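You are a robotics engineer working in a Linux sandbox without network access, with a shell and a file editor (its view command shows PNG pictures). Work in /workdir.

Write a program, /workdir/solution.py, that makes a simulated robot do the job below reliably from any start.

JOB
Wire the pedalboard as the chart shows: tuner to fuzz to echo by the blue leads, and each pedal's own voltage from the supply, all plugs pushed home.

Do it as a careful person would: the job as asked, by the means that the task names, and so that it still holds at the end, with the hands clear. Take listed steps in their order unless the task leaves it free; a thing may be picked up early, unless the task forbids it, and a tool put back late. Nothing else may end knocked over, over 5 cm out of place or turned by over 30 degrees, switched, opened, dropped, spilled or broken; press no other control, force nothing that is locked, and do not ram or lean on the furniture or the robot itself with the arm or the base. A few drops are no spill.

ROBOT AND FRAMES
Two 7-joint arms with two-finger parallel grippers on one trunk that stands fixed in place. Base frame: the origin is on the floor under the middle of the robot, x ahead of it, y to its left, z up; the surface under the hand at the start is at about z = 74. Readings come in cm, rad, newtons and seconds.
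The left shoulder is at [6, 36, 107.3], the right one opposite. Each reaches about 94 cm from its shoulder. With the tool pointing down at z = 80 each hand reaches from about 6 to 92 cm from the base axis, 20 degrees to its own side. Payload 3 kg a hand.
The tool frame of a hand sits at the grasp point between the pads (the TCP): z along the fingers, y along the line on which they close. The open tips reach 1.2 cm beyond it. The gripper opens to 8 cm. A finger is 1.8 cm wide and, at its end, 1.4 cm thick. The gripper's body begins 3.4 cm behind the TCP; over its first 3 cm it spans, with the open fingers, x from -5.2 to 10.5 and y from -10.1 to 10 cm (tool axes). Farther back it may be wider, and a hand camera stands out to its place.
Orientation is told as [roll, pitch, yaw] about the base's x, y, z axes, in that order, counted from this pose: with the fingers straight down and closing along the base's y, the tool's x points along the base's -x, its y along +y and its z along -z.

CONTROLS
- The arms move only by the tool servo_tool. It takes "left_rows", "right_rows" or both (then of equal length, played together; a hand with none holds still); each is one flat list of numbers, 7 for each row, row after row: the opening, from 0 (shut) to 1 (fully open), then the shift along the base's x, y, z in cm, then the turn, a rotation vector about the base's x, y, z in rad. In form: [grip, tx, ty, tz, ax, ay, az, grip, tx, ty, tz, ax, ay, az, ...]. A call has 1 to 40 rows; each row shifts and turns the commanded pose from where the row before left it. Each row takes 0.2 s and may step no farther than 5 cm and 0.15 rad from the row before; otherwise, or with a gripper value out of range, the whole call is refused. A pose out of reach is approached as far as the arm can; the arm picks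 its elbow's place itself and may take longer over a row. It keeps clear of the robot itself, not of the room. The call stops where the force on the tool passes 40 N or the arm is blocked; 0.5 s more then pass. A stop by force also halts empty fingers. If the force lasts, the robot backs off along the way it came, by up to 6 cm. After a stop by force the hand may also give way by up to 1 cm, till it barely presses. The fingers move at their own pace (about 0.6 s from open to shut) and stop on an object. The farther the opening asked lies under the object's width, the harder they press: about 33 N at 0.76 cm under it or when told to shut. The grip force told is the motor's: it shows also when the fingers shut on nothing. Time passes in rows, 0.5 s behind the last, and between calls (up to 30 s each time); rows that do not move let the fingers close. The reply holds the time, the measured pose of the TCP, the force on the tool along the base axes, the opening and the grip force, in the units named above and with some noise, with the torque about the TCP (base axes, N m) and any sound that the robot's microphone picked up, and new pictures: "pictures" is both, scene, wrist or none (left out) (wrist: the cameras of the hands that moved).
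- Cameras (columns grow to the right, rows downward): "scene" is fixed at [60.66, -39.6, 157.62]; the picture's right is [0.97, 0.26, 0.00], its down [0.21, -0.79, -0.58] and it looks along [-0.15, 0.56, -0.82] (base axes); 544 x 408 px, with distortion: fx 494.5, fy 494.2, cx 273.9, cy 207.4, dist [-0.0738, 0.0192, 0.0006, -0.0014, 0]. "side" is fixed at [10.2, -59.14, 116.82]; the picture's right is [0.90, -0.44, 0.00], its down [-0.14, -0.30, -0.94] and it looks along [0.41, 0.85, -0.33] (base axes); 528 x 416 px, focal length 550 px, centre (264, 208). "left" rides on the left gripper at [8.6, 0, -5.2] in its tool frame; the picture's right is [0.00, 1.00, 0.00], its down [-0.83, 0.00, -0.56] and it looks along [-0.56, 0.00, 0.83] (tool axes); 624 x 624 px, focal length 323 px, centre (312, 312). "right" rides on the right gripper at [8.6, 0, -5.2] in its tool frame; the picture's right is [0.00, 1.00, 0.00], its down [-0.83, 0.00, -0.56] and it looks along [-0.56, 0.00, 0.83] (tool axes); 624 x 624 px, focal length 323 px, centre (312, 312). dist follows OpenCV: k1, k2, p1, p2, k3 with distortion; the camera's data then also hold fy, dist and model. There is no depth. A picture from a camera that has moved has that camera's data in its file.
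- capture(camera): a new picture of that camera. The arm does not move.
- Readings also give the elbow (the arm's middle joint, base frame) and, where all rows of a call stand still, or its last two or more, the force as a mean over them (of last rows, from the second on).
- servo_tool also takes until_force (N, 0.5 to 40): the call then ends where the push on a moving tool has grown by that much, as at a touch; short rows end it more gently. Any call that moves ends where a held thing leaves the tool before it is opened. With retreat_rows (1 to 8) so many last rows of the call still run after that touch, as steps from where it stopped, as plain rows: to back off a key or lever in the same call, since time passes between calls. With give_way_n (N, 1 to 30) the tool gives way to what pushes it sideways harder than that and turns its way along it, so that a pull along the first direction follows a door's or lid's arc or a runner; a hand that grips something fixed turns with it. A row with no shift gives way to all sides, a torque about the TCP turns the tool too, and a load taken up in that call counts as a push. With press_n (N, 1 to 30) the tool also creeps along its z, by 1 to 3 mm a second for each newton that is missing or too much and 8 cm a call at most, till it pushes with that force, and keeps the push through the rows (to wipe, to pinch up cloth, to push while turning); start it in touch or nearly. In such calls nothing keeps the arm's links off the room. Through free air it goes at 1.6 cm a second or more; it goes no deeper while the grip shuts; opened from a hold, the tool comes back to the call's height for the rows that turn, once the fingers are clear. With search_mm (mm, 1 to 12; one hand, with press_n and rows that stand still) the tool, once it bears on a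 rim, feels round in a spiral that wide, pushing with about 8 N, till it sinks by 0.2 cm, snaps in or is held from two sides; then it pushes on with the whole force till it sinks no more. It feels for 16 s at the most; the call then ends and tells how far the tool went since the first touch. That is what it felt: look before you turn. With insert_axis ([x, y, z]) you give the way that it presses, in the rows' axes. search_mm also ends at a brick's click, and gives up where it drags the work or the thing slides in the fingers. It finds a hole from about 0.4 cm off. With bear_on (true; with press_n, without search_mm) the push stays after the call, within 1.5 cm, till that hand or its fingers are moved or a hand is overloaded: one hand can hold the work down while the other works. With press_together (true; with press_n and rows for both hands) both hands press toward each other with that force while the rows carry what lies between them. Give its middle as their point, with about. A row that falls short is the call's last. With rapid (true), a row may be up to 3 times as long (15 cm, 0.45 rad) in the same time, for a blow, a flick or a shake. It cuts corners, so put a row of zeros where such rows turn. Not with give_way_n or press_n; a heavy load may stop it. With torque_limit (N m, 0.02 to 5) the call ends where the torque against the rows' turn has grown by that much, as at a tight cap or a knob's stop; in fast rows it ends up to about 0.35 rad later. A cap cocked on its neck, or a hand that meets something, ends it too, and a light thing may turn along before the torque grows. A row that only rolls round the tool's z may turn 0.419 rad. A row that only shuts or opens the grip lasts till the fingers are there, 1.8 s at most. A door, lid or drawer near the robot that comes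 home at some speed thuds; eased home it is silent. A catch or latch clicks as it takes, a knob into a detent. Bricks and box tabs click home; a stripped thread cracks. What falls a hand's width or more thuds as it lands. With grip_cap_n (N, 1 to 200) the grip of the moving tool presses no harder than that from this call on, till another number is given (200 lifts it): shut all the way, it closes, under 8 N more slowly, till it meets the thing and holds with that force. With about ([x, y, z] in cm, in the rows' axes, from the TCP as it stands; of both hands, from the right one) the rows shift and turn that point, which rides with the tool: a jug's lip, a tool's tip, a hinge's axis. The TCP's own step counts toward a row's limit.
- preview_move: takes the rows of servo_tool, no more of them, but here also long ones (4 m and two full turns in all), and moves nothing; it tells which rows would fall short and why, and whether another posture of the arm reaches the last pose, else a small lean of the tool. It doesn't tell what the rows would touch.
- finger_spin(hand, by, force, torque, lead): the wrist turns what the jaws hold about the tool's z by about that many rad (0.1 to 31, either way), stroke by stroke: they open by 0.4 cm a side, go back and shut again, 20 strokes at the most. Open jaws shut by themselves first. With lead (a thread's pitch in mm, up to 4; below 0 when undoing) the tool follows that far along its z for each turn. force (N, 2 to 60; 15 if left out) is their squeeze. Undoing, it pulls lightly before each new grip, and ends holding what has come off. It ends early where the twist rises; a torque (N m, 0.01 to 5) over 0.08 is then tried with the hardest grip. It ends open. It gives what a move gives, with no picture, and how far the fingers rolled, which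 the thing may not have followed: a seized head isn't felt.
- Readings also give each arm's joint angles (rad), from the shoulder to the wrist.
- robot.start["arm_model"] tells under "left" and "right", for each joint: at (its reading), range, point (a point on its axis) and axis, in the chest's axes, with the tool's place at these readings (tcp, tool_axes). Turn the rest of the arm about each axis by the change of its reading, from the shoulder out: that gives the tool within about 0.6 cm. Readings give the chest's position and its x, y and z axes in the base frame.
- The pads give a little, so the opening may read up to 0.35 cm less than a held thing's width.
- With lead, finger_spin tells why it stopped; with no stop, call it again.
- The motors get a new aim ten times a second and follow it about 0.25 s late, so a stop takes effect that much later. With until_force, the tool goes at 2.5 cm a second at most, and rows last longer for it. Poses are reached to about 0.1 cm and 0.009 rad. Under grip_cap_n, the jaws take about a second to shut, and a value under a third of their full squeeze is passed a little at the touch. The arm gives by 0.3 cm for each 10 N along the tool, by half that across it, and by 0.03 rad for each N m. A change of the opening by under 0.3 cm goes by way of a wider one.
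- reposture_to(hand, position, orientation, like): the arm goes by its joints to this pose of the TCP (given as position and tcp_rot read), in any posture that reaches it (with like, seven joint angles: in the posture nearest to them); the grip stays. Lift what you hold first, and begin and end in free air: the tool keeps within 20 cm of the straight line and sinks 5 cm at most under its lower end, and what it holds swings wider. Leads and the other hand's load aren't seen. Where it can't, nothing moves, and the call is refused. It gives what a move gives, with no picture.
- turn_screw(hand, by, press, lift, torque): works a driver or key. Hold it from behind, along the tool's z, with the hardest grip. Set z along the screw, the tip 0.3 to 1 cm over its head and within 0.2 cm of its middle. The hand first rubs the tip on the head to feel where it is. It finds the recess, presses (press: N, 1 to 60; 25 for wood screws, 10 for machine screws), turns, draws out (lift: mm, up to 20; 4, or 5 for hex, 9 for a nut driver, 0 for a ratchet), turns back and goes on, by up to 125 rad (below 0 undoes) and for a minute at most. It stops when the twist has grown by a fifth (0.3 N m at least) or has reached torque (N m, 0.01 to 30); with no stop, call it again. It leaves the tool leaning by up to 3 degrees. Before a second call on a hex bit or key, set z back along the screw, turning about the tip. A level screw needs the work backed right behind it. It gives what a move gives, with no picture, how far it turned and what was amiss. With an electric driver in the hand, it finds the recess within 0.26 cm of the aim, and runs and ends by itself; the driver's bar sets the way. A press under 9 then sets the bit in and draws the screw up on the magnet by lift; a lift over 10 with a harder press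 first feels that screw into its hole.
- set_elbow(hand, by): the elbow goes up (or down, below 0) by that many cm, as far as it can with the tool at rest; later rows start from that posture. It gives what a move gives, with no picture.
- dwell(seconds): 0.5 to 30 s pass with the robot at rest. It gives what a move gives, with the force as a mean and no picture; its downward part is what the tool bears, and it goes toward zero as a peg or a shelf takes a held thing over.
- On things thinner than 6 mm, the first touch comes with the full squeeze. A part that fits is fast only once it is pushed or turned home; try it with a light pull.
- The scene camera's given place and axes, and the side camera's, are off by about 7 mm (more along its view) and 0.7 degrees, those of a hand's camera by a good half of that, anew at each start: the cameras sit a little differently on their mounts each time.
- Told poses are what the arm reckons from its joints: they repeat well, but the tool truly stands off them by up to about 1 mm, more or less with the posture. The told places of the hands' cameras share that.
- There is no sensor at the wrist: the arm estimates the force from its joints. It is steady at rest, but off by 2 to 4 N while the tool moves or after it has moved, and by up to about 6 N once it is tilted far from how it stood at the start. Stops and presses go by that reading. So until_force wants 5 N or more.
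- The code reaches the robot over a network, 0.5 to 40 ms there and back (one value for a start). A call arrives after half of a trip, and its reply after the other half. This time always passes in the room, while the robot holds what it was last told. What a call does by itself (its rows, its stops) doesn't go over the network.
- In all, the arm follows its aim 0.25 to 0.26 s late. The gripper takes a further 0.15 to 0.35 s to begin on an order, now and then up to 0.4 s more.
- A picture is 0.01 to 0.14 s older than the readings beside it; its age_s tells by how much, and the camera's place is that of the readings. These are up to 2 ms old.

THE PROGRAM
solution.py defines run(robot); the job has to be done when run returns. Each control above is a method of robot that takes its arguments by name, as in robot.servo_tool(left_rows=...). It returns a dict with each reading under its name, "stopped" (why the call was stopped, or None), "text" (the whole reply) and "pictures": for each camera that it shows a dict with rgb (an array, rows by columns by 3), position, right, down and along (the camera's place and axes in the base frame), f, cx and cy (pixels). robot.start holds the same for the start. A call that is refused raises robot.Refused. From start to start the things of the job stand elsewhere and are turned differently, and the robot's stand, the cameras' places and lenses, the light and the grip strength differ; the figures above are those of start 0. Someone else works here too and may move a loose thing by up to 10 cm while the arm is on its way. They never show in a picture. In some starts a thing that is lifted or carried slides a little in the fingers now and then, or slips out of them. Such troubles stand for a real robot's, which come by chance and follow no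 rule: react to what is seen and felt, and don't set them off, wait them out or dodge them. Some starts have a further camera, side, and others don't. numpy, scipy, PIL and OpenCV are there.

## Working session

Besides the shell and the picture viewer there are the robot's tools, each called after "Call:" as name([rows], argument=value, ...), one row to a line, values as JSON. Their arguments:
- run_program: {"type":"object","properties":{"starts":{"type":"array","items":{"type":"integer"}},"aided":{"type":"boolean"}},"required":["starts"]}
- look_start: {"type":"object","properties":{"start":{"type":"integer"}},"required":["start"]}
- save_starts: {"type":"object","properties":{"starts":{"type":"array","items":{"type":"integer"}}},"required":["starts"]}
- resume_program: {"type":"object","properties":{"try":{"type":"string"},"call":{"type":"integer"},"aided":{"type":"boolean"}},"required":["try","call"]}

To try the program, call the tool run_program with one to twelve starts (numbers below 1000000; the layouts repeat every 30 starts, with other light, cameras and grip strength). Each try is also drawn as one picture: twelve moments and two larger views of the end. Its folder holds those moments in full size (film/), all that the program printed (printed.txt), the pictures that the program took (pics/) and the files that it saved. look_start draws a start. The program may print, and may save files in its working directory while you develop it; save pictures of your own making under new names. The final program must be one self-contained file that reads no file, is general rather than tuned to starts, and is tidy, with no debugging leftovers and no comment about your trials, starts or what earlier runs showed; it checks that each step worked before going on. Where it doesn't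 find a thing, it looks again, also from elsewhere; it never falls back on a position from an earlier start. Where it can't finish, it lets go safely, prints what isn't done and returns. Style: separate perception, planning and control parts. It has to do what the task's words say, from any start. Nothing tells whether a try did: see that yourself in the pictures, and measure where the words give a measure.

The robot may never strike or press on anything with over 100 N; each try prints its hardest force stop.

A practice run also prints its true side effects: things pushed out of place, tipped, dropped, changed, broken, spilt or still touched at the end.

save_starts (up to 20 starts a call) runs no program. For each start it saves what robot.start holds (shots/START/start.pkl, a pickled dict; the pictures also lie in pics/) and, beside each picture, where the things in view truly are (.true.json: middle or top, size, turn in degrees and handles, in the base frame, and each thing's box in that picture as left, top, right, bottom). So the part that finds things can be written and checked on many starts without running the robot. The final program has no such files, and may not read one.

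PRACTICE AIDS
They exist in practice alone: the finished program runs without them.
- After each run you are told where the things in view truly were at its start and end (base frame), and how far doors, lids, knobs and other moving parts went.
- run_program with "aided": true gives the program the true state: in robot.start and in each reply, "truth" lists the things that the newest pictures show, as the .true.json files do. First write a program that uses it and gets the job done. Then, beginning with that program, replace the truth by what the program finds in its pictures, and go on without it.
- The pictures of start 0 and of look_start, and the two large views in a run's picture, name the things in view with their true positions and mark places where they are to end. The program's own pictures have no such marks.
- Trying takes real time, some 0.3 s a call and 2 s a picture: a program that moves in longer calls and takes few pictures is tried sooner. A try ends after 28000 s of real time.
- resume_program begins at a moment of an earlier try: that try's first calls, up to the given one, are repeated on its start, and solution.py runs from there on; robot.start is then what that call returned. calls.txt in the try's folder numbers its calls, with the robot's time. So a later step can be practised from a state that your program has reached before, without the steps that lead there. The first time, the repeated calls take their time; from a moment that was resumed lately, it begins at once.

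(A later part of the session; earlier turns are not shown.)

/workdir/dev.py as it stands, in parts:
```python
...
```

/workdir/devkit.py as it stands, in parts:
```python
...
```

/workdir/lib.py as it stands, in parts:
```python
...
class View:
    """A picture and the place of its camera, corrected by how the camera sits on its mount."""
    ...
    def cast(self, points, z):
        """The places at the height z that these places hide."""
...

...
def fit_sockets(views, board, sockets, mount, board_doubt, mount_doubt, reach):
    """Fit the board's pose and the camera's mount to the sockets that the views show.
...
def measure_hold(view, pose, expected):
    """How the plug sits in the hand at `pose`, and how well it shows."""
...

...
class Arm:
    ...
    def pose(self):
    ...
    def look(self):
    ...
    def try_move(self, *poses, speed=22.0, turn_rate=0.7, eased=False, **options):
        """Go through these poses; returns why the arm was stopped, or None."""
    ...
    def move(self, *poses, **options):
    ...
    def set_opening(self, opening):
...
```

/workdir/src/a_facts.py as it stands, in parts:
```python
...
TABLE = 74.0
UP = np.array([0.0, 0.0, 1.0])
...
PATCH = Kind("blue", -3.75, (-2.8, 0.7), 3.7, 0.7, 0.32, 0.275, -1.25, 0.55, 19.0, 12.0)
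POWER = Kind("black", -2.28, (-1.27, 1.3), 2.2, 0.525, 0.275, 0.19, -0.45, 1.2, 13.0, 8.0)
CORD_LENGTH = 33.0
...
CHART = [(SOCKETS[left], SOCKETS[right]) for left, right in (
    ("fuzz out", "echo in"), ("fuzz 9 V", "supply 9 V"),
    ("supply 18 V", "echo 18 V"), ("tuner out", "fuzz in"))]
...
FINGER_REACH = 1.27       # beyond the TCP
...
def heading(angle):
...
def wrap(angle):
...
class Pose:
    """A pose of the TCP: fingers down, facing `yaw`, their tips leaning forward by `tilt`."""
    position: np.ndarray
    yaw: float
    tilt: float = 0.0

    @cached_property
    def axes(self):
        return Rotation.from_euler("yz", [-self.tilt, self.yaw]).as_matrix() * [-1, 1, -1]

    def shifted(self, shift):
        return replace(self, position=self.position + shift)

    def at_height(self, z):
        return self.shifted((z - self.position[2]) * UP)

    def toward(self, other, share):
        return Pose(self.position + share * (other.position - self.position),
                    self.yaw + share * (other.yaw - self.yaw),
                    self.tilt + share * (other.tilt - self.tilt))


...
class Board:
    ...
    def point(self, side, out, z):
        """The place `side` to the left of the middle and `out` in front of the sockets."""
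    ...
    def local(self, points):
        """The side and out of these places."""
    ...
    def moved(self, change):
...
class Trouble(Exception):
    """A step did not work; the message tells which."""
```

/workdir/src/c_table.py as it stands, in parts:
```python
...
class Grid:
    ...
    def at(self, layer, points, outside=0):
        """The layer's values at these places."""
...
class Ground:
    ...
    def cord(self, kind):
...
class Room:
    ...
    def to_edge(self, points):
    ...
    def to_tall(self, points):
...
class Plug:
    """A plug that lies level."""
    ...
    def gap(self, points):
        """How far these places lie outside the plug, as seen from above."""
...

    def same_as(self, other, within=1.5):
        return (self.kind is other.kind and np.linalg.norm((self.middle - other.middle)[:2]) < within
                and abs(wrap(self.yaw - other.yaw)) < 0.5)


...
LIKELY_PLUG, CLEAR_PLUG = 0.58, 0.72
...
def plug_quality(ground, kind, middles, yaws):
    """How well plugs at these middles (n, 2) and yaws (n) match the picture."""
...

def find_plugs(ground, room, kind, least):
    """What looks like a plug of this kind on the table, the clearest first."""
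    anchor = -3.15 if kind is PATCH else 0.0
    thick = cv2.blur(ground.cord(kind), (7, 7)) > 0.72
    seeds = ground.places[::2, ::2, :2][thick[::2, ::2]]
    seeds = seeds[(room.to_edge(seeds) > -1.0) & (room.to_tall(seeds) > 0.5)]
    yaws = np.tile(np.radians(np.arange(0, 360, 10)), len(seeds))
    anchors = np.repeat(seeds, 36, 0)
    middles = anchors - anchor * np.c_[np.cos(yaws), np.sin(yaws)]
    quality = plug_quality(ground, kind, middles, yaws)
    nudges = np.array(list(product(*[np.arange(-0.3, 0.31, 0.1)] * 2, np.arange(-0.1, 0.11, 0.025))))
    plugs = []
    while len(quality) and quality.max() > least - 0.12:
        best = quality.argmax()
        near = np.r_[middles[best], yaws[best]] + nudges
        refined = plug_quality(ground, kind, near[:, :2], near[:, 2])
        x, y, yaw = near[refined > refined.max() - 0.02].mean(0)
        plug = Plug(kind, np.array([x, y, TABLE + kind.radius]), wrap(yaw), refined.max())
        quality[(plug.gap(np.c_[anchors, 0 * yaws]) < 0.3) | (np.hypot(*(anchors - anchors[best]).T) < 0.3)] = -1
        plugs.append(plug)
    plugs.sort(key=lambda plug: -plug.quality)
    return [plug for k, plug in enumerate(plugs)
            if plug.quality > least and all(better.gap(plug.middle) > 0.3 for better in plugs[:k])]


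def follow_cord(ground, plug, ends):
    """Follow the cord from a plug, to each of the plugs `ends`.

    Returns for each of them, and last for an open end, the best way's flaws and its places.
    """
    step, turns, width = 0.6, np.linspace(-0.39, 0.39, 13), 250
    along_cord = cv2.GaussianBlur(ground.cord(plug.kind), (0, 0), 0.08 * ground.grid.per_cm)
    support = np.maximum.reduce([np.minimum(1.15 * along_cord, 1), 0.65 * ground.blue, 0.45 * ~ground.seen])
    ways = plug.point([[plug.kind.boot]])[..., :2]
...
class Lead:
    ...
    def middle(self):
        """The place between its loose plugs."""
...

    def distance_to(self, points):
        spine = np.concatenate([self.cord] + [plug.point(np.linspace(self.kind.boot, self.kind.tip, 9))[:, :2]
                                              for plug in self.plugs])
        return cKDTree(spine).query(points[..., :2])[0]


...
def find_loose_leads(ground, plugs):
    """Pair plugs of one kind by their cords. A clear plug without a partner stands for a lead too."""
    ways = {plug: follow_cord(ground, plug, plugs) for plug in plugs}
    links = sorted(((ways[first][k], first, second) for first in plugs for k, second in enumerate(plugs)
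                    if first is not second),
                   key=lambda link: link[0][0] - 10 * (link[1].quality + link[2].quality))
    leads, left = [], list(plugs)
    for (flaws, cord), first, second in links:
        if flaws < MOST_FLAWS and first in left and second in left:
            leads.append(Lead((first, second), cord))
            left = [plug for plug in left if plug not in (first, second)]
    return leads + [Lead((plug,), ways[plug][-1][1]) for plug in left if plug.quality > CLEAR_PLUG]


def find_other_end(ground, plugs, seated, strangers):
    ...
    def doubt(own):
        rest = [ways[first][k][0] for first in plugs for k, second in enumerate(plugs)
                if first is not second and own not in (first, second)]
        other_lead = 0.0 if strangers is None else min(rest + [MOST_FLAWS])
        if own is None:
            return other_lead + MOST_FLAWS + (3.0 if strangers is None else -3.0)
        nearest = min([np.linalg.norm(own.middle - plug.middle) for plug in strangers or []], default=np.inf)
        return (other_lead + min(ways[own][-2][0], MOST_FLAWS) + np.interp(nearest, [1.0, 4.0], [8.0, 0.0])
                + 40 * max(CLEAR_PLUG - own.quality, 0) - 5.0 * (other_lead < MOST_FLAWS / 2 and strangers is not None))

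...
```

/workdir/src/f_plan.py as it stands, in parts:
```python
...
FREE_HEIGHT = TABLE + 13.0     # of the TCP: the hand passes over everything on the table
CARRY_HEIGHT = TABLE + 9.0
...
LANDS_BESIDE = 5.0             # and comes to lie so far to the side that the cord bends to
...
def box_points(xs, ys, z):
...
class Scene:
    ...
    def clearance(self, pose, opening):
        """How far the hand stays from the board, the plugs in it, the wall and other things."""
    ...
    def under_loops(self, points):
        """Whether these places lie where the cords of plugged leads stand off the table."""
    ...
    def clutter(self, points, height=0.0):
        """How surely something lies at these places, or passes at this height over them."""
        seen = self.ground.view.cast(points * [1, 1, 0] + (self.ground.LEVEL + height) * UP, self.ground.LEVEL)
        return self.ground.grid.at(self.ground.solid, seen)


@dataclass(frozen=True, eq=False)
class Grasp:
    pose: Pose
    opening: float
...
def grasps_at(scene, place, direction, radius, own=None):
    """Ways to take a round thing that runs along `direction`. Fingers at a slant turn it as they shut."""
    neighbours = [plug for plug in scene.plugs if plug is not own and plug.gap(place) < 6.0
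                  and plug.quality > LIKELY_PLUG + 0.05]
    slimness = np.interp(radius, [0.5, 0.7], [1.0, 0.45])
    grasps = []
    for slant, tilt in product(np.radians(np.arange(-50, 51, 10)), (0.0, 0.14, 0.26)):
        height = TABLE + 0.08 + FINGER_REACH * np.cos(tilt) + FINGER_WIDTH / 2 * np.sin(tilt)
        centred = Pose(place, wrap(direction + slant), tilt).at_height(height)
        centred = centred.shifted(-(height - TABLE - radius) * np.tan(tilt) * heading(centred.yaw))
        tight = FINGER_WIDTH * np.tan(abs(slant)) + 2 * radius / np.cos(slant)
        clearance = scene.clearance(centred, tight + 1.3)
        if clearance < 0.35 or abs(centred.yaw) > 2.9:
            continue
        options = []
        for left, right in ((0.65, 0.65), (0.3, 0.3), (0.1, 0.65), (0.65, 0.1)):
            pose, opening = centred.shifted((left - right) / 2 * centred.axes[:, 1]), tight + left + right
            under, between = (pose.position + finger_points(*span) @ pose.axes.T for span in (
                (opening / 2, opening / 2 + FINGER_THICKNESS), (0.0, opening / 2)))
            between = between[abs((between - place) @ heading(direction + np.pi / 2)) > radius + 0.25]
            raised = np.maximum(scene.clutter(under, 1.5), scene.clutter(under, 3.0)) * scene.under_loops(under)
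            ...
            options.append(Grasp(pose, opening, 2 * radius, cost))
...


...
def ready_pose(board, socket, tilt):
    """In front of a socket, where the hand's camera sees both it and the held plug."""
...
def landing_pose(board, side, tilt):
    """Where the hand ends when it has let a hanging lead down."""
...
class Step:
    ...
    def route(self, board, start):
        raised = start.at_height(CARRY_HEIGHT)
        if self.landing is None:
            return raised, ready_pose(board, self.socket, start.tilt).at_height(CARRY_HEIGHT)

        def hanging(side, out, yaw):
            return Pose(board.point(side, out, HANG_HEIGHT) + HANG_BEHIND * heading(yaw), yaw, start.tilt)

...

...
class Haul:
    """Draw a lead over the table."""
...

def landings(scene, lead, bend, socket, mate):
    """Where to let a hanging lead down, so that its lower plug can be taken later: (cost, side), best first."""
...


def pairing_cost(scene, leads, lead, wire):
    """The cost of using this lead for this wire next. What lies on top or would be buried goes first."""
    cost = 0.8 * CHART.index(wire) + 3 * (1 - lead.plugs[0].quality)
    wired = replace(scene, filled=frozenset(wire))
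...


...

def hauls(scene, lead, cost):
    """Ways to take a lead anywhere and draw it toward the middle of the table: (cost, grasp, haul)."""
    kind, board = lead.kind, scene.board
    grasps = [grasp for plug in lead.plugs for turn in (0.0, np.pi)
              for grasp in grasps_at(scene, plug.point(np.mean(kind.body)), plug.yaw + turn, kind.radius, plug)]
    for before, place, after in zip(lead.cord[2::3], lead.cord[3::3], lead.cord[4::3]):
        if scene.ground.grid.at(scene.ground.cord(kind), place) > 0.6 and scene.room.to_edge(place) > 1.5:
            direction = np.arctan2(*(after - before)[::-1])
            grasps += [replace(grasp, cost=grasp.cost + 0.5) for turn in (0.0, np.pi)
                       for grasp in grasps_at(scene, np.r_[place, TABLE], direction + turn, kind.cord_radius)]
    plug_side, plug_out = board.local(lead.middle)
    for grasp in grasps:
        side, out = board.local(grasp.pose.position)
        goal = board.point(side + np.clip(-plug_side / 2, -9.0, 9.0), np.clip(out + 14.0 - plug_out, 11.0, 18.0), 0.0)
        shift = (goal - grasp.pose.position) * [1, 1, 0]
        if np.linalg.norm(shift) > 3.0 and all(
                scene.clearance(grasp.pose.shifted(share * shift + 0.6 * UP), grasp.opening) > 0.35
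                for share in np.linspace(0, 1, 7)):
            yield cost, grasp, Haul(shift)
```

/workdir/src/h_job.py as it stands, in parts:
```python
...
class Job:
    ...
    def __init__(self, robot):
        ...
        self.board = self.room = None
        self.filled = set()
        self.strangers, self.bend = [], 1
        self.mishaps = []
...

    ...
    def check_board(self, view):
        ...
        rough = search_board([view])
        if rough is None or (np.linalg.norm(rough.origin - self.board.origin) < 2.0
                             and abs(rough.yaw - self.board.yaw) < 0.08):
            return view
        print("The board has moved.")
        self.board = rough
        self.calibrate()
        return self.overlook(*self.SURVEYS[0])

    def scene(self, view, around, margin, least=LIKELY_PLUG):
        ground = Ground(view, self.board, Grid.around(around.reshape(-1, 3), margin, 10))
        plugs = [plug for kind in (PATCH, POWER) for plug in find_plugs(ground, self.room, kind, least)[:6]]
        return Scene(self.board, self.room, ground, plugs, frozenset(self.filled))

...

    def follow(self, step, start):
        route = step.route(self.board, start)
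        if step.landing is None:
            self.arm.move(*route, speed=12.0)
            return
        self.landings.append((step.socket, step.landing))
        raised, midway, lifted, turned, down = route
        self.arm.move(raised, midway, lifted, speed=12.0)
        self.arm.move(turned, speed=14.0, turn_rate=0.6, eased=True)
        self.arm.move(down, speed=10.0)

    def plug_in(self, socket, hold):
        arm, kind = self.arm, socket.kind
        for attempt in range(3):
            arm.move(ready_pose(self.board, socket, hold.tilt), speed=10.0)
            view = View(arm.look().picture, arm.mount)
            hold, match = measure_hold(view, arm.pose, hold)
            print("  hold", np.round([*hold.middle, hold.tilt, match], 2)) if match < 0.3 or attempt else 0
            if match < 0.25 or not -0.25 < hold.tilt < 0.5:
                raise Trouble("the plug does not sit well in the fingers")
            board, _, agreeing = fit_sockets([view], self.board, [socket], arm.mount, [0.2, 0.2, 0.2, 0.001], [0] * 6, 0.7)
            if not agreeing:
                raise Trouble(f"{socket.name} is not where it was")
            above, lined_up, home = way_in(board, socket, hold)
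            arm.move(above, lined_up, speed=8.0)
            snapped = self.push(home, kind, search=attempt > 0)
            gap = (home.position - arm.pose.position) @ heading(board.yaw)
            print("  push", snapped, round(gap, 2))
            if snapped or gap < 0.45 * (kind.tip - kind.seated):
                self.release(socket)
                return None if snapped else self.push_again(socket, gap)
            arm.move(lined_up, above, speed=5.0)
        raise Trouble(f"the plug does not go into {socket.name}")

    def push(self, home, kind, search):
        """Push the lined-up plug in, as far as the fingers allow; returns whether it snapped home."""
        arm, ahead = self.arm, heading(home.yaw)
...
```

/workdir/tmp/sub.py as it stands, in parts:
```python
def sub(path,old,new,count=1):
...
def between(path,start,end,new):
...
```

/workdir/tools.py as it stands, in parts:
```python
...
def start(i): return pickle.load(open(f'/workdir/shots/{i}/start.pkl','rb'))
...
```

View /workdir/tmp/a.png

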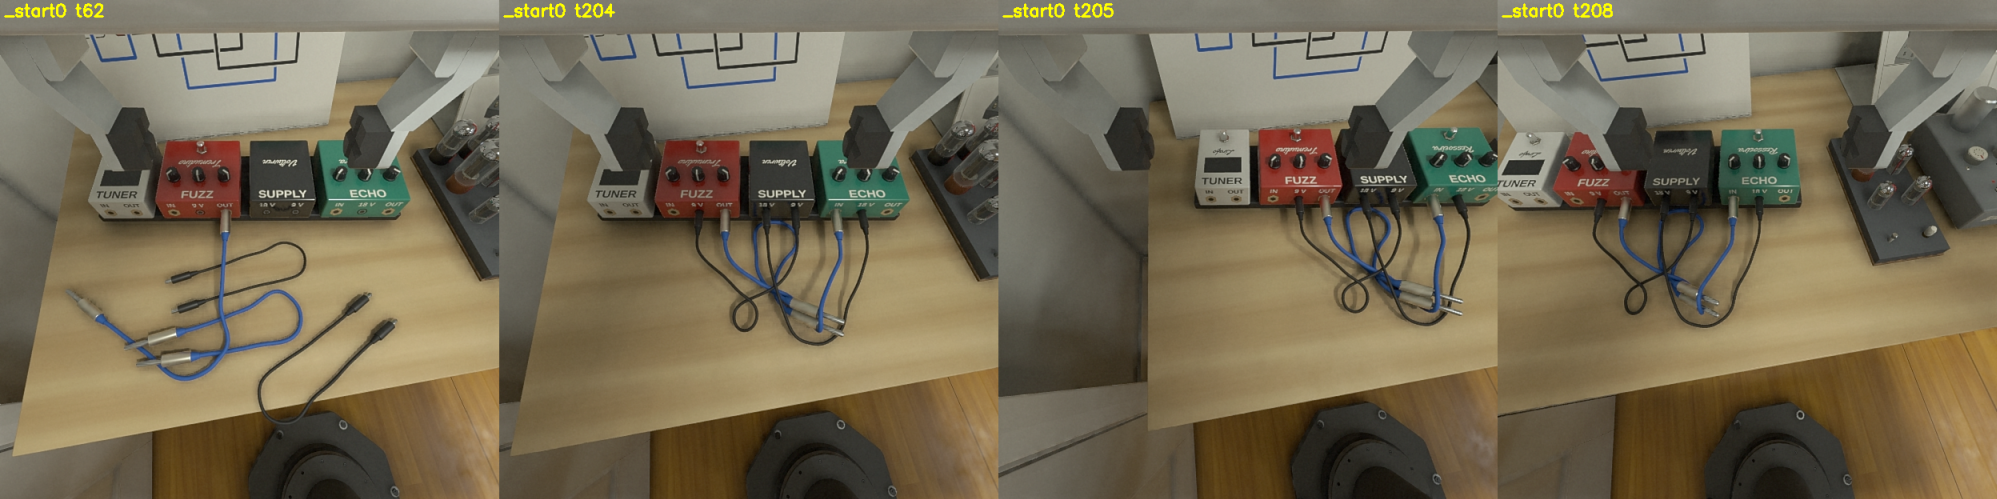

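```bash
cd /workdir
PYTHONPATH=tmp python - <<'E'
from sub import *
sub('a_facts.py','1.2, 13.0, 8.0)','1.2, 15.0, 8.0)')
# ---- plugs: keep the flipped reading of a black plug as a candidate
sub('c_table.py','''    def same_as(self, other, within=1.5):
''','''    def overlaps(self, other):
        return self.gap(other.middle) < 0.3

    def same_as(self, other, within=1.5):
''')
between('c_table.py','def find_plugs(','def follow_cord','''def refine_plug(ground, kind, middle, yaw):
    near = np.r_[middle[:2], yaw] + list(product(*[np.arange(-0.3, 0.31, 0.1)] * 2, np.arange(-0.1, 0.11, 0.025)))
    quality = plug_quality(ground, kind, near[:, :2], near[:, 2])
    x, y, yaw = near[quality > quality.max() - 0.02].mean(0)
    return Plug(kind, np.array([x, y, TABLE + kind.radius]), wrap(yaw), quality.max())


def find_plugs(ground, room, kind, least):
    """What looks like a plug of this kind on the table, the clearest first; both ways round where in doubt."""
    anchor = -3.15 if kind is PATCH else 0.0
    thick = cv2.blur(ground.cord(kind), (7, 7)) > 0.72
    seeds = ground.places[::2, ::2, :2][thick[::2, ::2]]
    seeds = seeds[(room.to_edge(seeds) > -1.0) & (room.to_tall(seeds) > 0.5)]
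    yaws = np.tile(np.radians(np.arange(0, 360, 10)), len(seeds))
    anchors = np.repeat(seeds, 36, 0)
    middles = anchors - anchor * np.c_[np.cos(yaws), np.sin(yaws)]
    quality = plug_quality(ground, kind, middles, yaws)
    found = []
    while len(quality) and quality.max() > least - 0.12:
        best = quality.argmax()
        found.append(refine_plug(ground, kind, middles[best], yaws[best]))
        quality[(found[-1].gap(np.c_[anchors, 0 * yaws]) < 0.3) | (np.hypot(*(anchors - anchors[best]).T) < 0.3)] = -1
    found.sort(key=lambda plug: -plug.quality)
    plugs = []
    for k, plug in enumerate(found[:8]):
        if plug.quality > least and not any(better.overlaps(plug) for better in found[:k]):
            flipped = refine_plug(ground, kind, plug.middle, plug.yaw + np.pi)
            plugs += [plug, flipped] if kind is POWER and flipped.quality > plug.quality - 0.16 else [plug]
    return plugs


''')
sub('c_table.py','''                    if first is not second),
''','''                    if not first.overlaps(second)),
''')
sub('c_table.py','''            left = [plug for plug in left if plug not in (first, second)]
''','''            left = [plug for plug in left if not (first.overlaps(plug) or second.overlaps(plug))]
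''')
sub('c_table.py','''                if first is not second and own not in (first, second)]''','''                if not first.overlaps(second) and not (own and (own.overlaps(first) or own.overlaps(second)))]''')
sub('c_table.py','+ 40 * max(CLEAR_PLUG - own.quality, 0) -','+ 25 * max(CLEAR_PLUG - own.quality, 0) - own.quality -')
sub('h_job.py','find_plugs(ground, self.room, kind, least)[:6]]','find_plugs(ground, self.room, kind, least)]')
sub('f_plan.py','if plug is not own and plug.gap(place) < 6.0\n                  and plug.quality','if not (own and own.overlaps(plug))\n                  and plug.gap(place) < 6.0 and plug.quality')
# ---- places
between('f_plan.py','def landings(','def pairing_cost','''def spot_cost(scene, lead, plug, spread):
    """How hard it would be to take a plug of this lead if it lay within `spread` of `plug`."""
    steps = np.arange(-2.2 - spread, 2.21 + spread, 0.25)
    places = plug.middle + box_points(steps, steps, 0.0)
    side, out = scene.board.local(plug.middle)
    cords = sum(np.clip(2.2 - abs(side - socket.side) / 2, 0, 1) for socket in scene.filled) * (out < 13.0)
    hand = Pose(plug.middle, plug.yaw).at_height(TABLE + FINGER_REACH)
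    slant = next((abs(slant) for slant in (0.0, -0.5, 0.5)
                  if scene.clearance(replace(hand, yaw=plug.yaw + slant), 2.5) > 0.5), 2.0)
    return ((6 if plug.kind is PATCH else 12) * scene.foreign(lead, places).mean() + 1.2 * cords + slant
            + 0.8 * scene.under_loops(places).mean() + max(4.0 + spread - scene.room.to_edge(plug.middle), 0))


def landings(scene, lead, bend, socket, mate):
    """Where to let a hanging lead down, so that its lower plug can be taken later: (cost, side), best first.

    The lead stays untwisted if that plug comes to lie on the side that the cord bends to, and toward its own socket.
    """
    board, room, kind = scene.board, scene.room, lead.kind
    options = []
    for offset in np.r_[-20:-6:1.5, 20:6:-1.5]:
        rest, side = socket.side + offset, socket.side + offset - LANDS_BESIDE * bend
        plug = Plug(kind, board.point(rest, kind.rests, TABLE), board.yaw + 0.055 * offset)
        track = board.point(rest, [8.0, 12.0, 16.0], TABLE)
        space = min(room.to_edge(track).min() - 2.5, room.to_tall(track).min() - 3.0,
                    2 * scene.clearance(landing_pose(board, side, 0.0), 2.0))
        cost = (spot_cost(scene, lead, plug, 1.3) + max(3 - space, 0)
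                + 0.25 * max(11 - abs(offset), 0) + 0.1 * max(abs(offset) - 16, 0)
                + 2.5 * (offset * bend < 0) + 1.8 * (offset * (mate.side - socket.side) < 0))
        options.append((cost, side))
    return sorted(options)


''')
sub('f_plan.py','''        return self.ground.grid.at(self.ground.solid, seen)
''','''        return self.ground.grid.at(self.ground.solid, seen)

    def foreign(self, lead, points):
        """How surely something other than this lead lies at these places."""
        return self.clutter(points) * (lead.distance_to(points) > 1.1)
''')
sub('f_plan.py','cost = 0.8 * CHART.index(wire) +','cost = (0.0, 1.0, 1.8, 4.5)[CHART.index(wire)] +')
between('f_plan.py','def hauls(',None,'''def hauls(scene, lead, cost):
    """Ways to take a lead anywhere and draw one of its plugs into the open: (cost, grasp, haul)."""
    kind = lead.kind
    grasps = [grasp for plug in lead.plugs for turn in (0.0, np.pi)
              for grasp in grasps_at(scene, plug.point(np.mean(kind.body)), plug.yaw + turn, kind.radius, plug)]
    for before, place, after in zip(lead.cord[2::4], lead.cord[3::4], lead.cord[4::4]):
        if scene.ground.grid.at(scene.ground.cord(kind), place) > 0.6 and scene.room.to_edge(place) > 1.5:
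            direction = np.arctan2(*(after - before)[::-1])
            grasps += [replace(grasp, cost=grasp.cost + 0.5) for turn in (0.0, np.pi)
                       for grasp in grasps_at(scene, np.r_[place, TABLE], direction + turn, kind.cord_radius)]
    shifts = [length * heading(scene.board.yaw + k * np.pi / 4) for length in (5.0, 9.0) for k in range(8)]
    goals = [(spot_cost(scene, lead, replace(plug, middle=plug.middle + shift), 1.0), plug, shift)
             for plug in lead.plugs for shift in shifts
             if min(scene.room.to_edge(end.middle + shift) for end in lead.plugs) > 3.0]
    fingers = box_points(*[np.arange(-1.5, 1.6, 0.5)] * 2, 0.0)
    for grasp in sorted(grasps, key=lambda grasp: grasp.cost)[:60]:
        for goal_cost, plug, shift in sorted(goals, key=lambda goal: goal[0])[:12]:
            reach, way = grasp.pose.position - plug.middle, np.linspace(0.2, 1, 5)[:, None] * shift
            if np.linalg.norm(reach) > 7.0 and reach @ shift < 0.6 * np.linalg.norm(reach) * np.linalg.norm(shift):
                continue
            if all(scene.clearance(grasp.pose.shifted(part + 0.6 * UP), grasp.opening) > 0.35 for part in way[::2]):
                swept = grasp.pose.position + way[:, None] + fingers
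                yield (cost + goal_cost + 4.0 * scene.foreign(lead, swept).mean() + 0.05 * np.linalg.norm(reach),
                       grasp, Haul(shift))
''')
sub('c_table.py','''    def distance_to(self, points):
        spine = np.concatenate([self.cord] + [plug.point(np.linspace(self.kind.boot, self.kind.tip, 9))[:, :2]
                                              for plug in self.plugs])
        return cKDTree(spine).query(points[..., :2])[0]''','''    @cached_property
    def spine(self):
        plugs = [plug.point(np.linspace(self.kind.boot, self.kind.tip, 9))[:, :2] for plug in self.plugs]
        return cKDTree(np.concatenate([self.cord, *plugs]))

    def distance_to(self, points):
        return self.spine.query(points[..., :2])[0]''')
# ---- routes
sub('f_plan.py','''        raised = start.at_height(CARRY_HEIGHT)
        if self.landing is None:
            return raised, ready_pose(board, self.socket, start.tilt).at_height(CARRY_HEIGHT)
''','''        if self.landing is None:
            return start.at_height(FREE_HEIGHT), ready_pose(board, self.socket, start.tilt).at_height(FREE_HEIGHT)
        raised = start.at_height(CARRY_HEIGHT)
''')
between('h_job.py','    def follow(self','    def plug_in(','''    def follow(self, step, start):
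        """Carry the held plug to the front of its socket. Among plugged leads, feel for a snag while lifting."""
        route = step.route(self.board, start)
        lift = route[:1] if step.landing is None else route[:3]
        if not any(self.filled.issuperset(wire) for wire in CHART):
            self.arm.move(*lift, speed=12.0)
        elif self.arm.try_move(*lift, speed=2.5, until_force=9.0):
            self.arm.try_move(start.at_height(CARRY_HEIGHT), start.shifted(0.6 * UP), speed=8.0)
            self.arm.set_opening(self.arm.opening + 1.2)
            raise Trouble("the lead is caught or has slipped out")
        if step.landing is None:
            self.arm.move(route[1], speed=12.0)
        else:
            self.landings.append((step.socket, step.landing))
            self.arm.move(route[3], speed=14.0, turn_rate=0.6, eased=True)
            self.arm.move(route[4], speed=10.0)

    def sight(self, socket, hold):
        """Look over the held plug at its socket; returns how the plug is held and where the board truly is."""
        arm = self.arm
        for lower in (0.0, 0.9):
            arm.move(ready_pose(self.board, socket, hold.tilt).shifted(-lower * UP), speed=10.0)
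            view = View(arm.look().picture, arm.mount)
            hold, match = measure_hold(view, arm.pose, hold)
            print("  hold", np.round([*hold.middle, hold.tilt, match], 2)) if match < 0.3 or lower else 0
            if match < 0.25 or not -0.25 < hold.tilt < 0.5:
                raise Trouble("the plug does not sit well in the fingers")
            tip = arm.pose.position + arm.pose.axes @ hold.middle + socket.kind.tip * heading(self.board.yaw)
            hidden = view.cast(tip, self.board.origin[2] - 0.9)
            board, _, agreeing = fit_sockets([view], self.board, [socket], arm.mount, [0.2, 0.2, 0.2, 0.001], [0] * 6, 0.7)
            if agreeing and (lower or self.board.local(hidden)[1] > 1.0):
                return hold, board
        self.board_doubted = True
        raise Trouble(f"{socket.name} is not where it was")

''')
between('h_job.py','''            arm.move(ready_pose(self.board, socket, hold.tilt), speed=10.0)
            view = View(arm.look().picture, arm.mount)
            hold, match = measure_hold(view, arm.pose, hold)
            print("  hold", np.round([*hold.middle, hold.tilt, match], 2)) if match < 0.3 or attempt''','            above, lined_up, home','''            hold, board = self.sight(socket, hold)
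''')
sub('h_job.py','''        self.filled = set()
''','''        self.board_doubted = False
        self.filled = set()
''')
sub('h_job.py','''        if rough is None or (np.linalg.norm(rough.origin - self.board.origin) < 2.0
                             and abs(rough.yaw - self.board.yaw) < 0.08):
            return view
        print("The board has moved.")
        self.board = rough
''','''        if rough and (np.linalg.norm(rough.origin - self.board.origin) > 2.0 or abs(rough.yaw - self.board.yaw) > 0.08):
            print("The board has moved.")
        elif not self.board_doubted:
            return view
        self.board, self.board_doubted = rough or self.board, False
''')
E
python build.py; python t12.py; python tmp/oe.py; python rp.py 015_start9:252,280 
```

```text
start0 [('bla', 1), ('bla', 1)] left at -23,8 yaw -1.9 tilt 0.00 cost 1.0 ('blue', 'echo in', -4, 1) [0.4 0.4 1.3 0. ]
start16 [] left at -17,8 yaw -0.6 tilt 0.14 cost 1.5 ('blue', 'echo in', -4, 1) [0.2 0.3 0.9 0. ]
start20 [] left at -11,9 yaw -0.5 tilt 0.00 cost 1.6 ('blue', 'echo in', -6, 1) [0.2 0.3 1.2 0. ]
start1 [] left at -12,8 yaw 0.5 tilt 0.00 cost 1.1 ('haul', array([-4.,  4.,  0.])) [0.3 0.3 1.3 0. ]
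start2 [] left at -16,9 yaw -0.6 tilt 0.00 cost 0.2 ('blue', 'echo in', -6, 1) [0.3 0.3 1.4 0. ]
start3 [] left at 5,12 yaw 1.5 tilt 0.00 cost 0.9 ('black', 'fuzz 9 V', 2, -1) [0.3 0.3 2.9 0.2]
start4 [('blu', 1), ('blu', 1)] left at -25,7 yaw -1.9 tilt 0.00 cost 0.0 ('blue', 'echo in', -2, 1) [0.3 0.4 1.3 0. ]
start5 [] left at 23,6 yaw 1.8 tilt 0.00 cost 1.0 ('black', 'supply 9 V', 4, 1) [0.3 0.4 1.3 0. ]
start6 [('bla', 1), ('bla', 1)] left at -14,12 yaw -1.6 tilt 0.00 cost 0.0 ('blue', 'echo in', -4, 1) [0.3 0.3 1.4 0. ]
start7 [] left at -22,8 yaw -1.9 tilt 0.00 cost 1.3 ('blue', 'fuzz out', -7, -1) [0.3 0.3 1.3 0. ]
start8 [] left at -16,8 yaw -0.7 tilt 0.14 cost 1.9 ('blue', 'echo in', -6, 1) [0.3 0.3 1.3 0. ]
start9 [] left at -8,12 yaw -1.6 tilt 0.00 cost 0.1 ('blue', 'echo in', -6, 1) [0.3 0.4 1.2 0. ]
014_start0 209 fuzz out False blue s-3.1 d5.8 y-1.29 q0.77
014_start0 212 fuzz out False blue s-3.6 d5.5 y-1.29 q0.77
014_start0 215 fuzz out False blue s-2.7 d5.8 y-1.29 q0.78
014_start0 250 fuzz out False None
014_start2 53 echo in False blue s1.4 d12.5 y1.10 q0.75
014_start7 142 fuzz out False blue s-6.7 d14.9 y-1.86 q0.84
014_start7 203 supply 18 V False black s-13.3 d7.2 y-0.50 q0.82
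014_start7 245 supply 18 V False black s-21.0 d7.8 y-0.90 q0.88
013_start7 58 echo in False blue s2.8 d12.8 y1.13 q0.82
013_start7 129 supply 18 V False black s3.4 d9.9 y0.73 q0.65
013_start7 131 supply 18 V False black s3.1 d10.4 y0.73 q0.76
013_start7 142 supply 18 V False black s4.8 d9.9 y1.62 q0.78
013_start7 201 fuzz 9 V True black s5.9 d3.4 y0.42 q0.67
013_start1 55 echo in False blue s2.6 d13.3 y1.16 q0.80
013_start1 114 echo 18 V False black s-19.3 d6.0 y-1.00 q0.82
013_start1 167 echo 18 V False black s-9.0 d9.0 y0.23 q0.65
015_start9 252 ['fuzz out', 'tuner out', 'echo 18 V', 'fuzz 9 V', 'echo in', 'supply 9 V', 'fuzz in']
   black s-3.4 d14.1 y2.94 q0.71 ['y2.59 t0.00 o3.1 c0.7', 'y2.59 t0.00 o3.1 c0.8', 'y2.42 t0.00 o3.6 c0.9']
015_start9 280 ['fuzz out', 'tuner out', 'echo 18 V', 'fuzz 9 V', 'echo in', 'supply 9 V', 'fuzz in']
   black s-3.3 d14.4 y2.90 q0.73 ['y2.56 t0.00 o3.1 c1.7', 'y2.38 t0.00 o3.6 c2.1', 'y2.56 t0.00 o3.1 c2.1']
   black s-10.1 d20.9 y-1.75 q0.62 ['y-1.58 t0.00 o2.7 c0.5', 'y-1.75 t0.00 o2.4 c0.5', 'y-1.40 t0.00 o3.1 c0.5']
   black s-6.6 d20.1 y1.28 q0.60 ['y1.63 t0.00 o3.1 c0.8', 'y1.46 t0.00 o2.7 c0.8', 'y1.46 t0.00 o2.7 c0.9']
   black s3.1 d15.8 y-2.44 q0.51 ['y-2.26 t0.00 o2.7 c0.5', 'y-2.09 t0.00 o3.1 c0.6', 'y-2.44 t0.00 o2.4 c0.6']
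```

```bash
cd /workdir && ls && wc -l src/*.py dev.py devkit.py
```

```text
ba.py
ba2.py
build.py
coarse.py
data.py
dev.py
devkit.py
ev.py
explore_lib.py
kin_test.py
lib.py
pics
plot_layouts.py
rect.py
rect2.py
rp.py
runs
shots
show.py
solution.py
src
start0
t1.py
t10.py
t11.py
t12.py
t2.py
t3.py
t4.py
t5.py
t6.py
t7.py
t8.py
t9.py
tmp
tools.py
tr.py
v.py
x_common.py
x_data.py
x_pow.py
  129 src/a_facts.py
  163 src/b_board.py
  289 src/c_table.py
  111 src/d_outline.py
   87 src/e_kinematics.py
  265 src/f_plan.py
   85 src/g_arm.py
  358 src/h_job.py
   17 dev.py
   17 devkit.py
 1521 total
```

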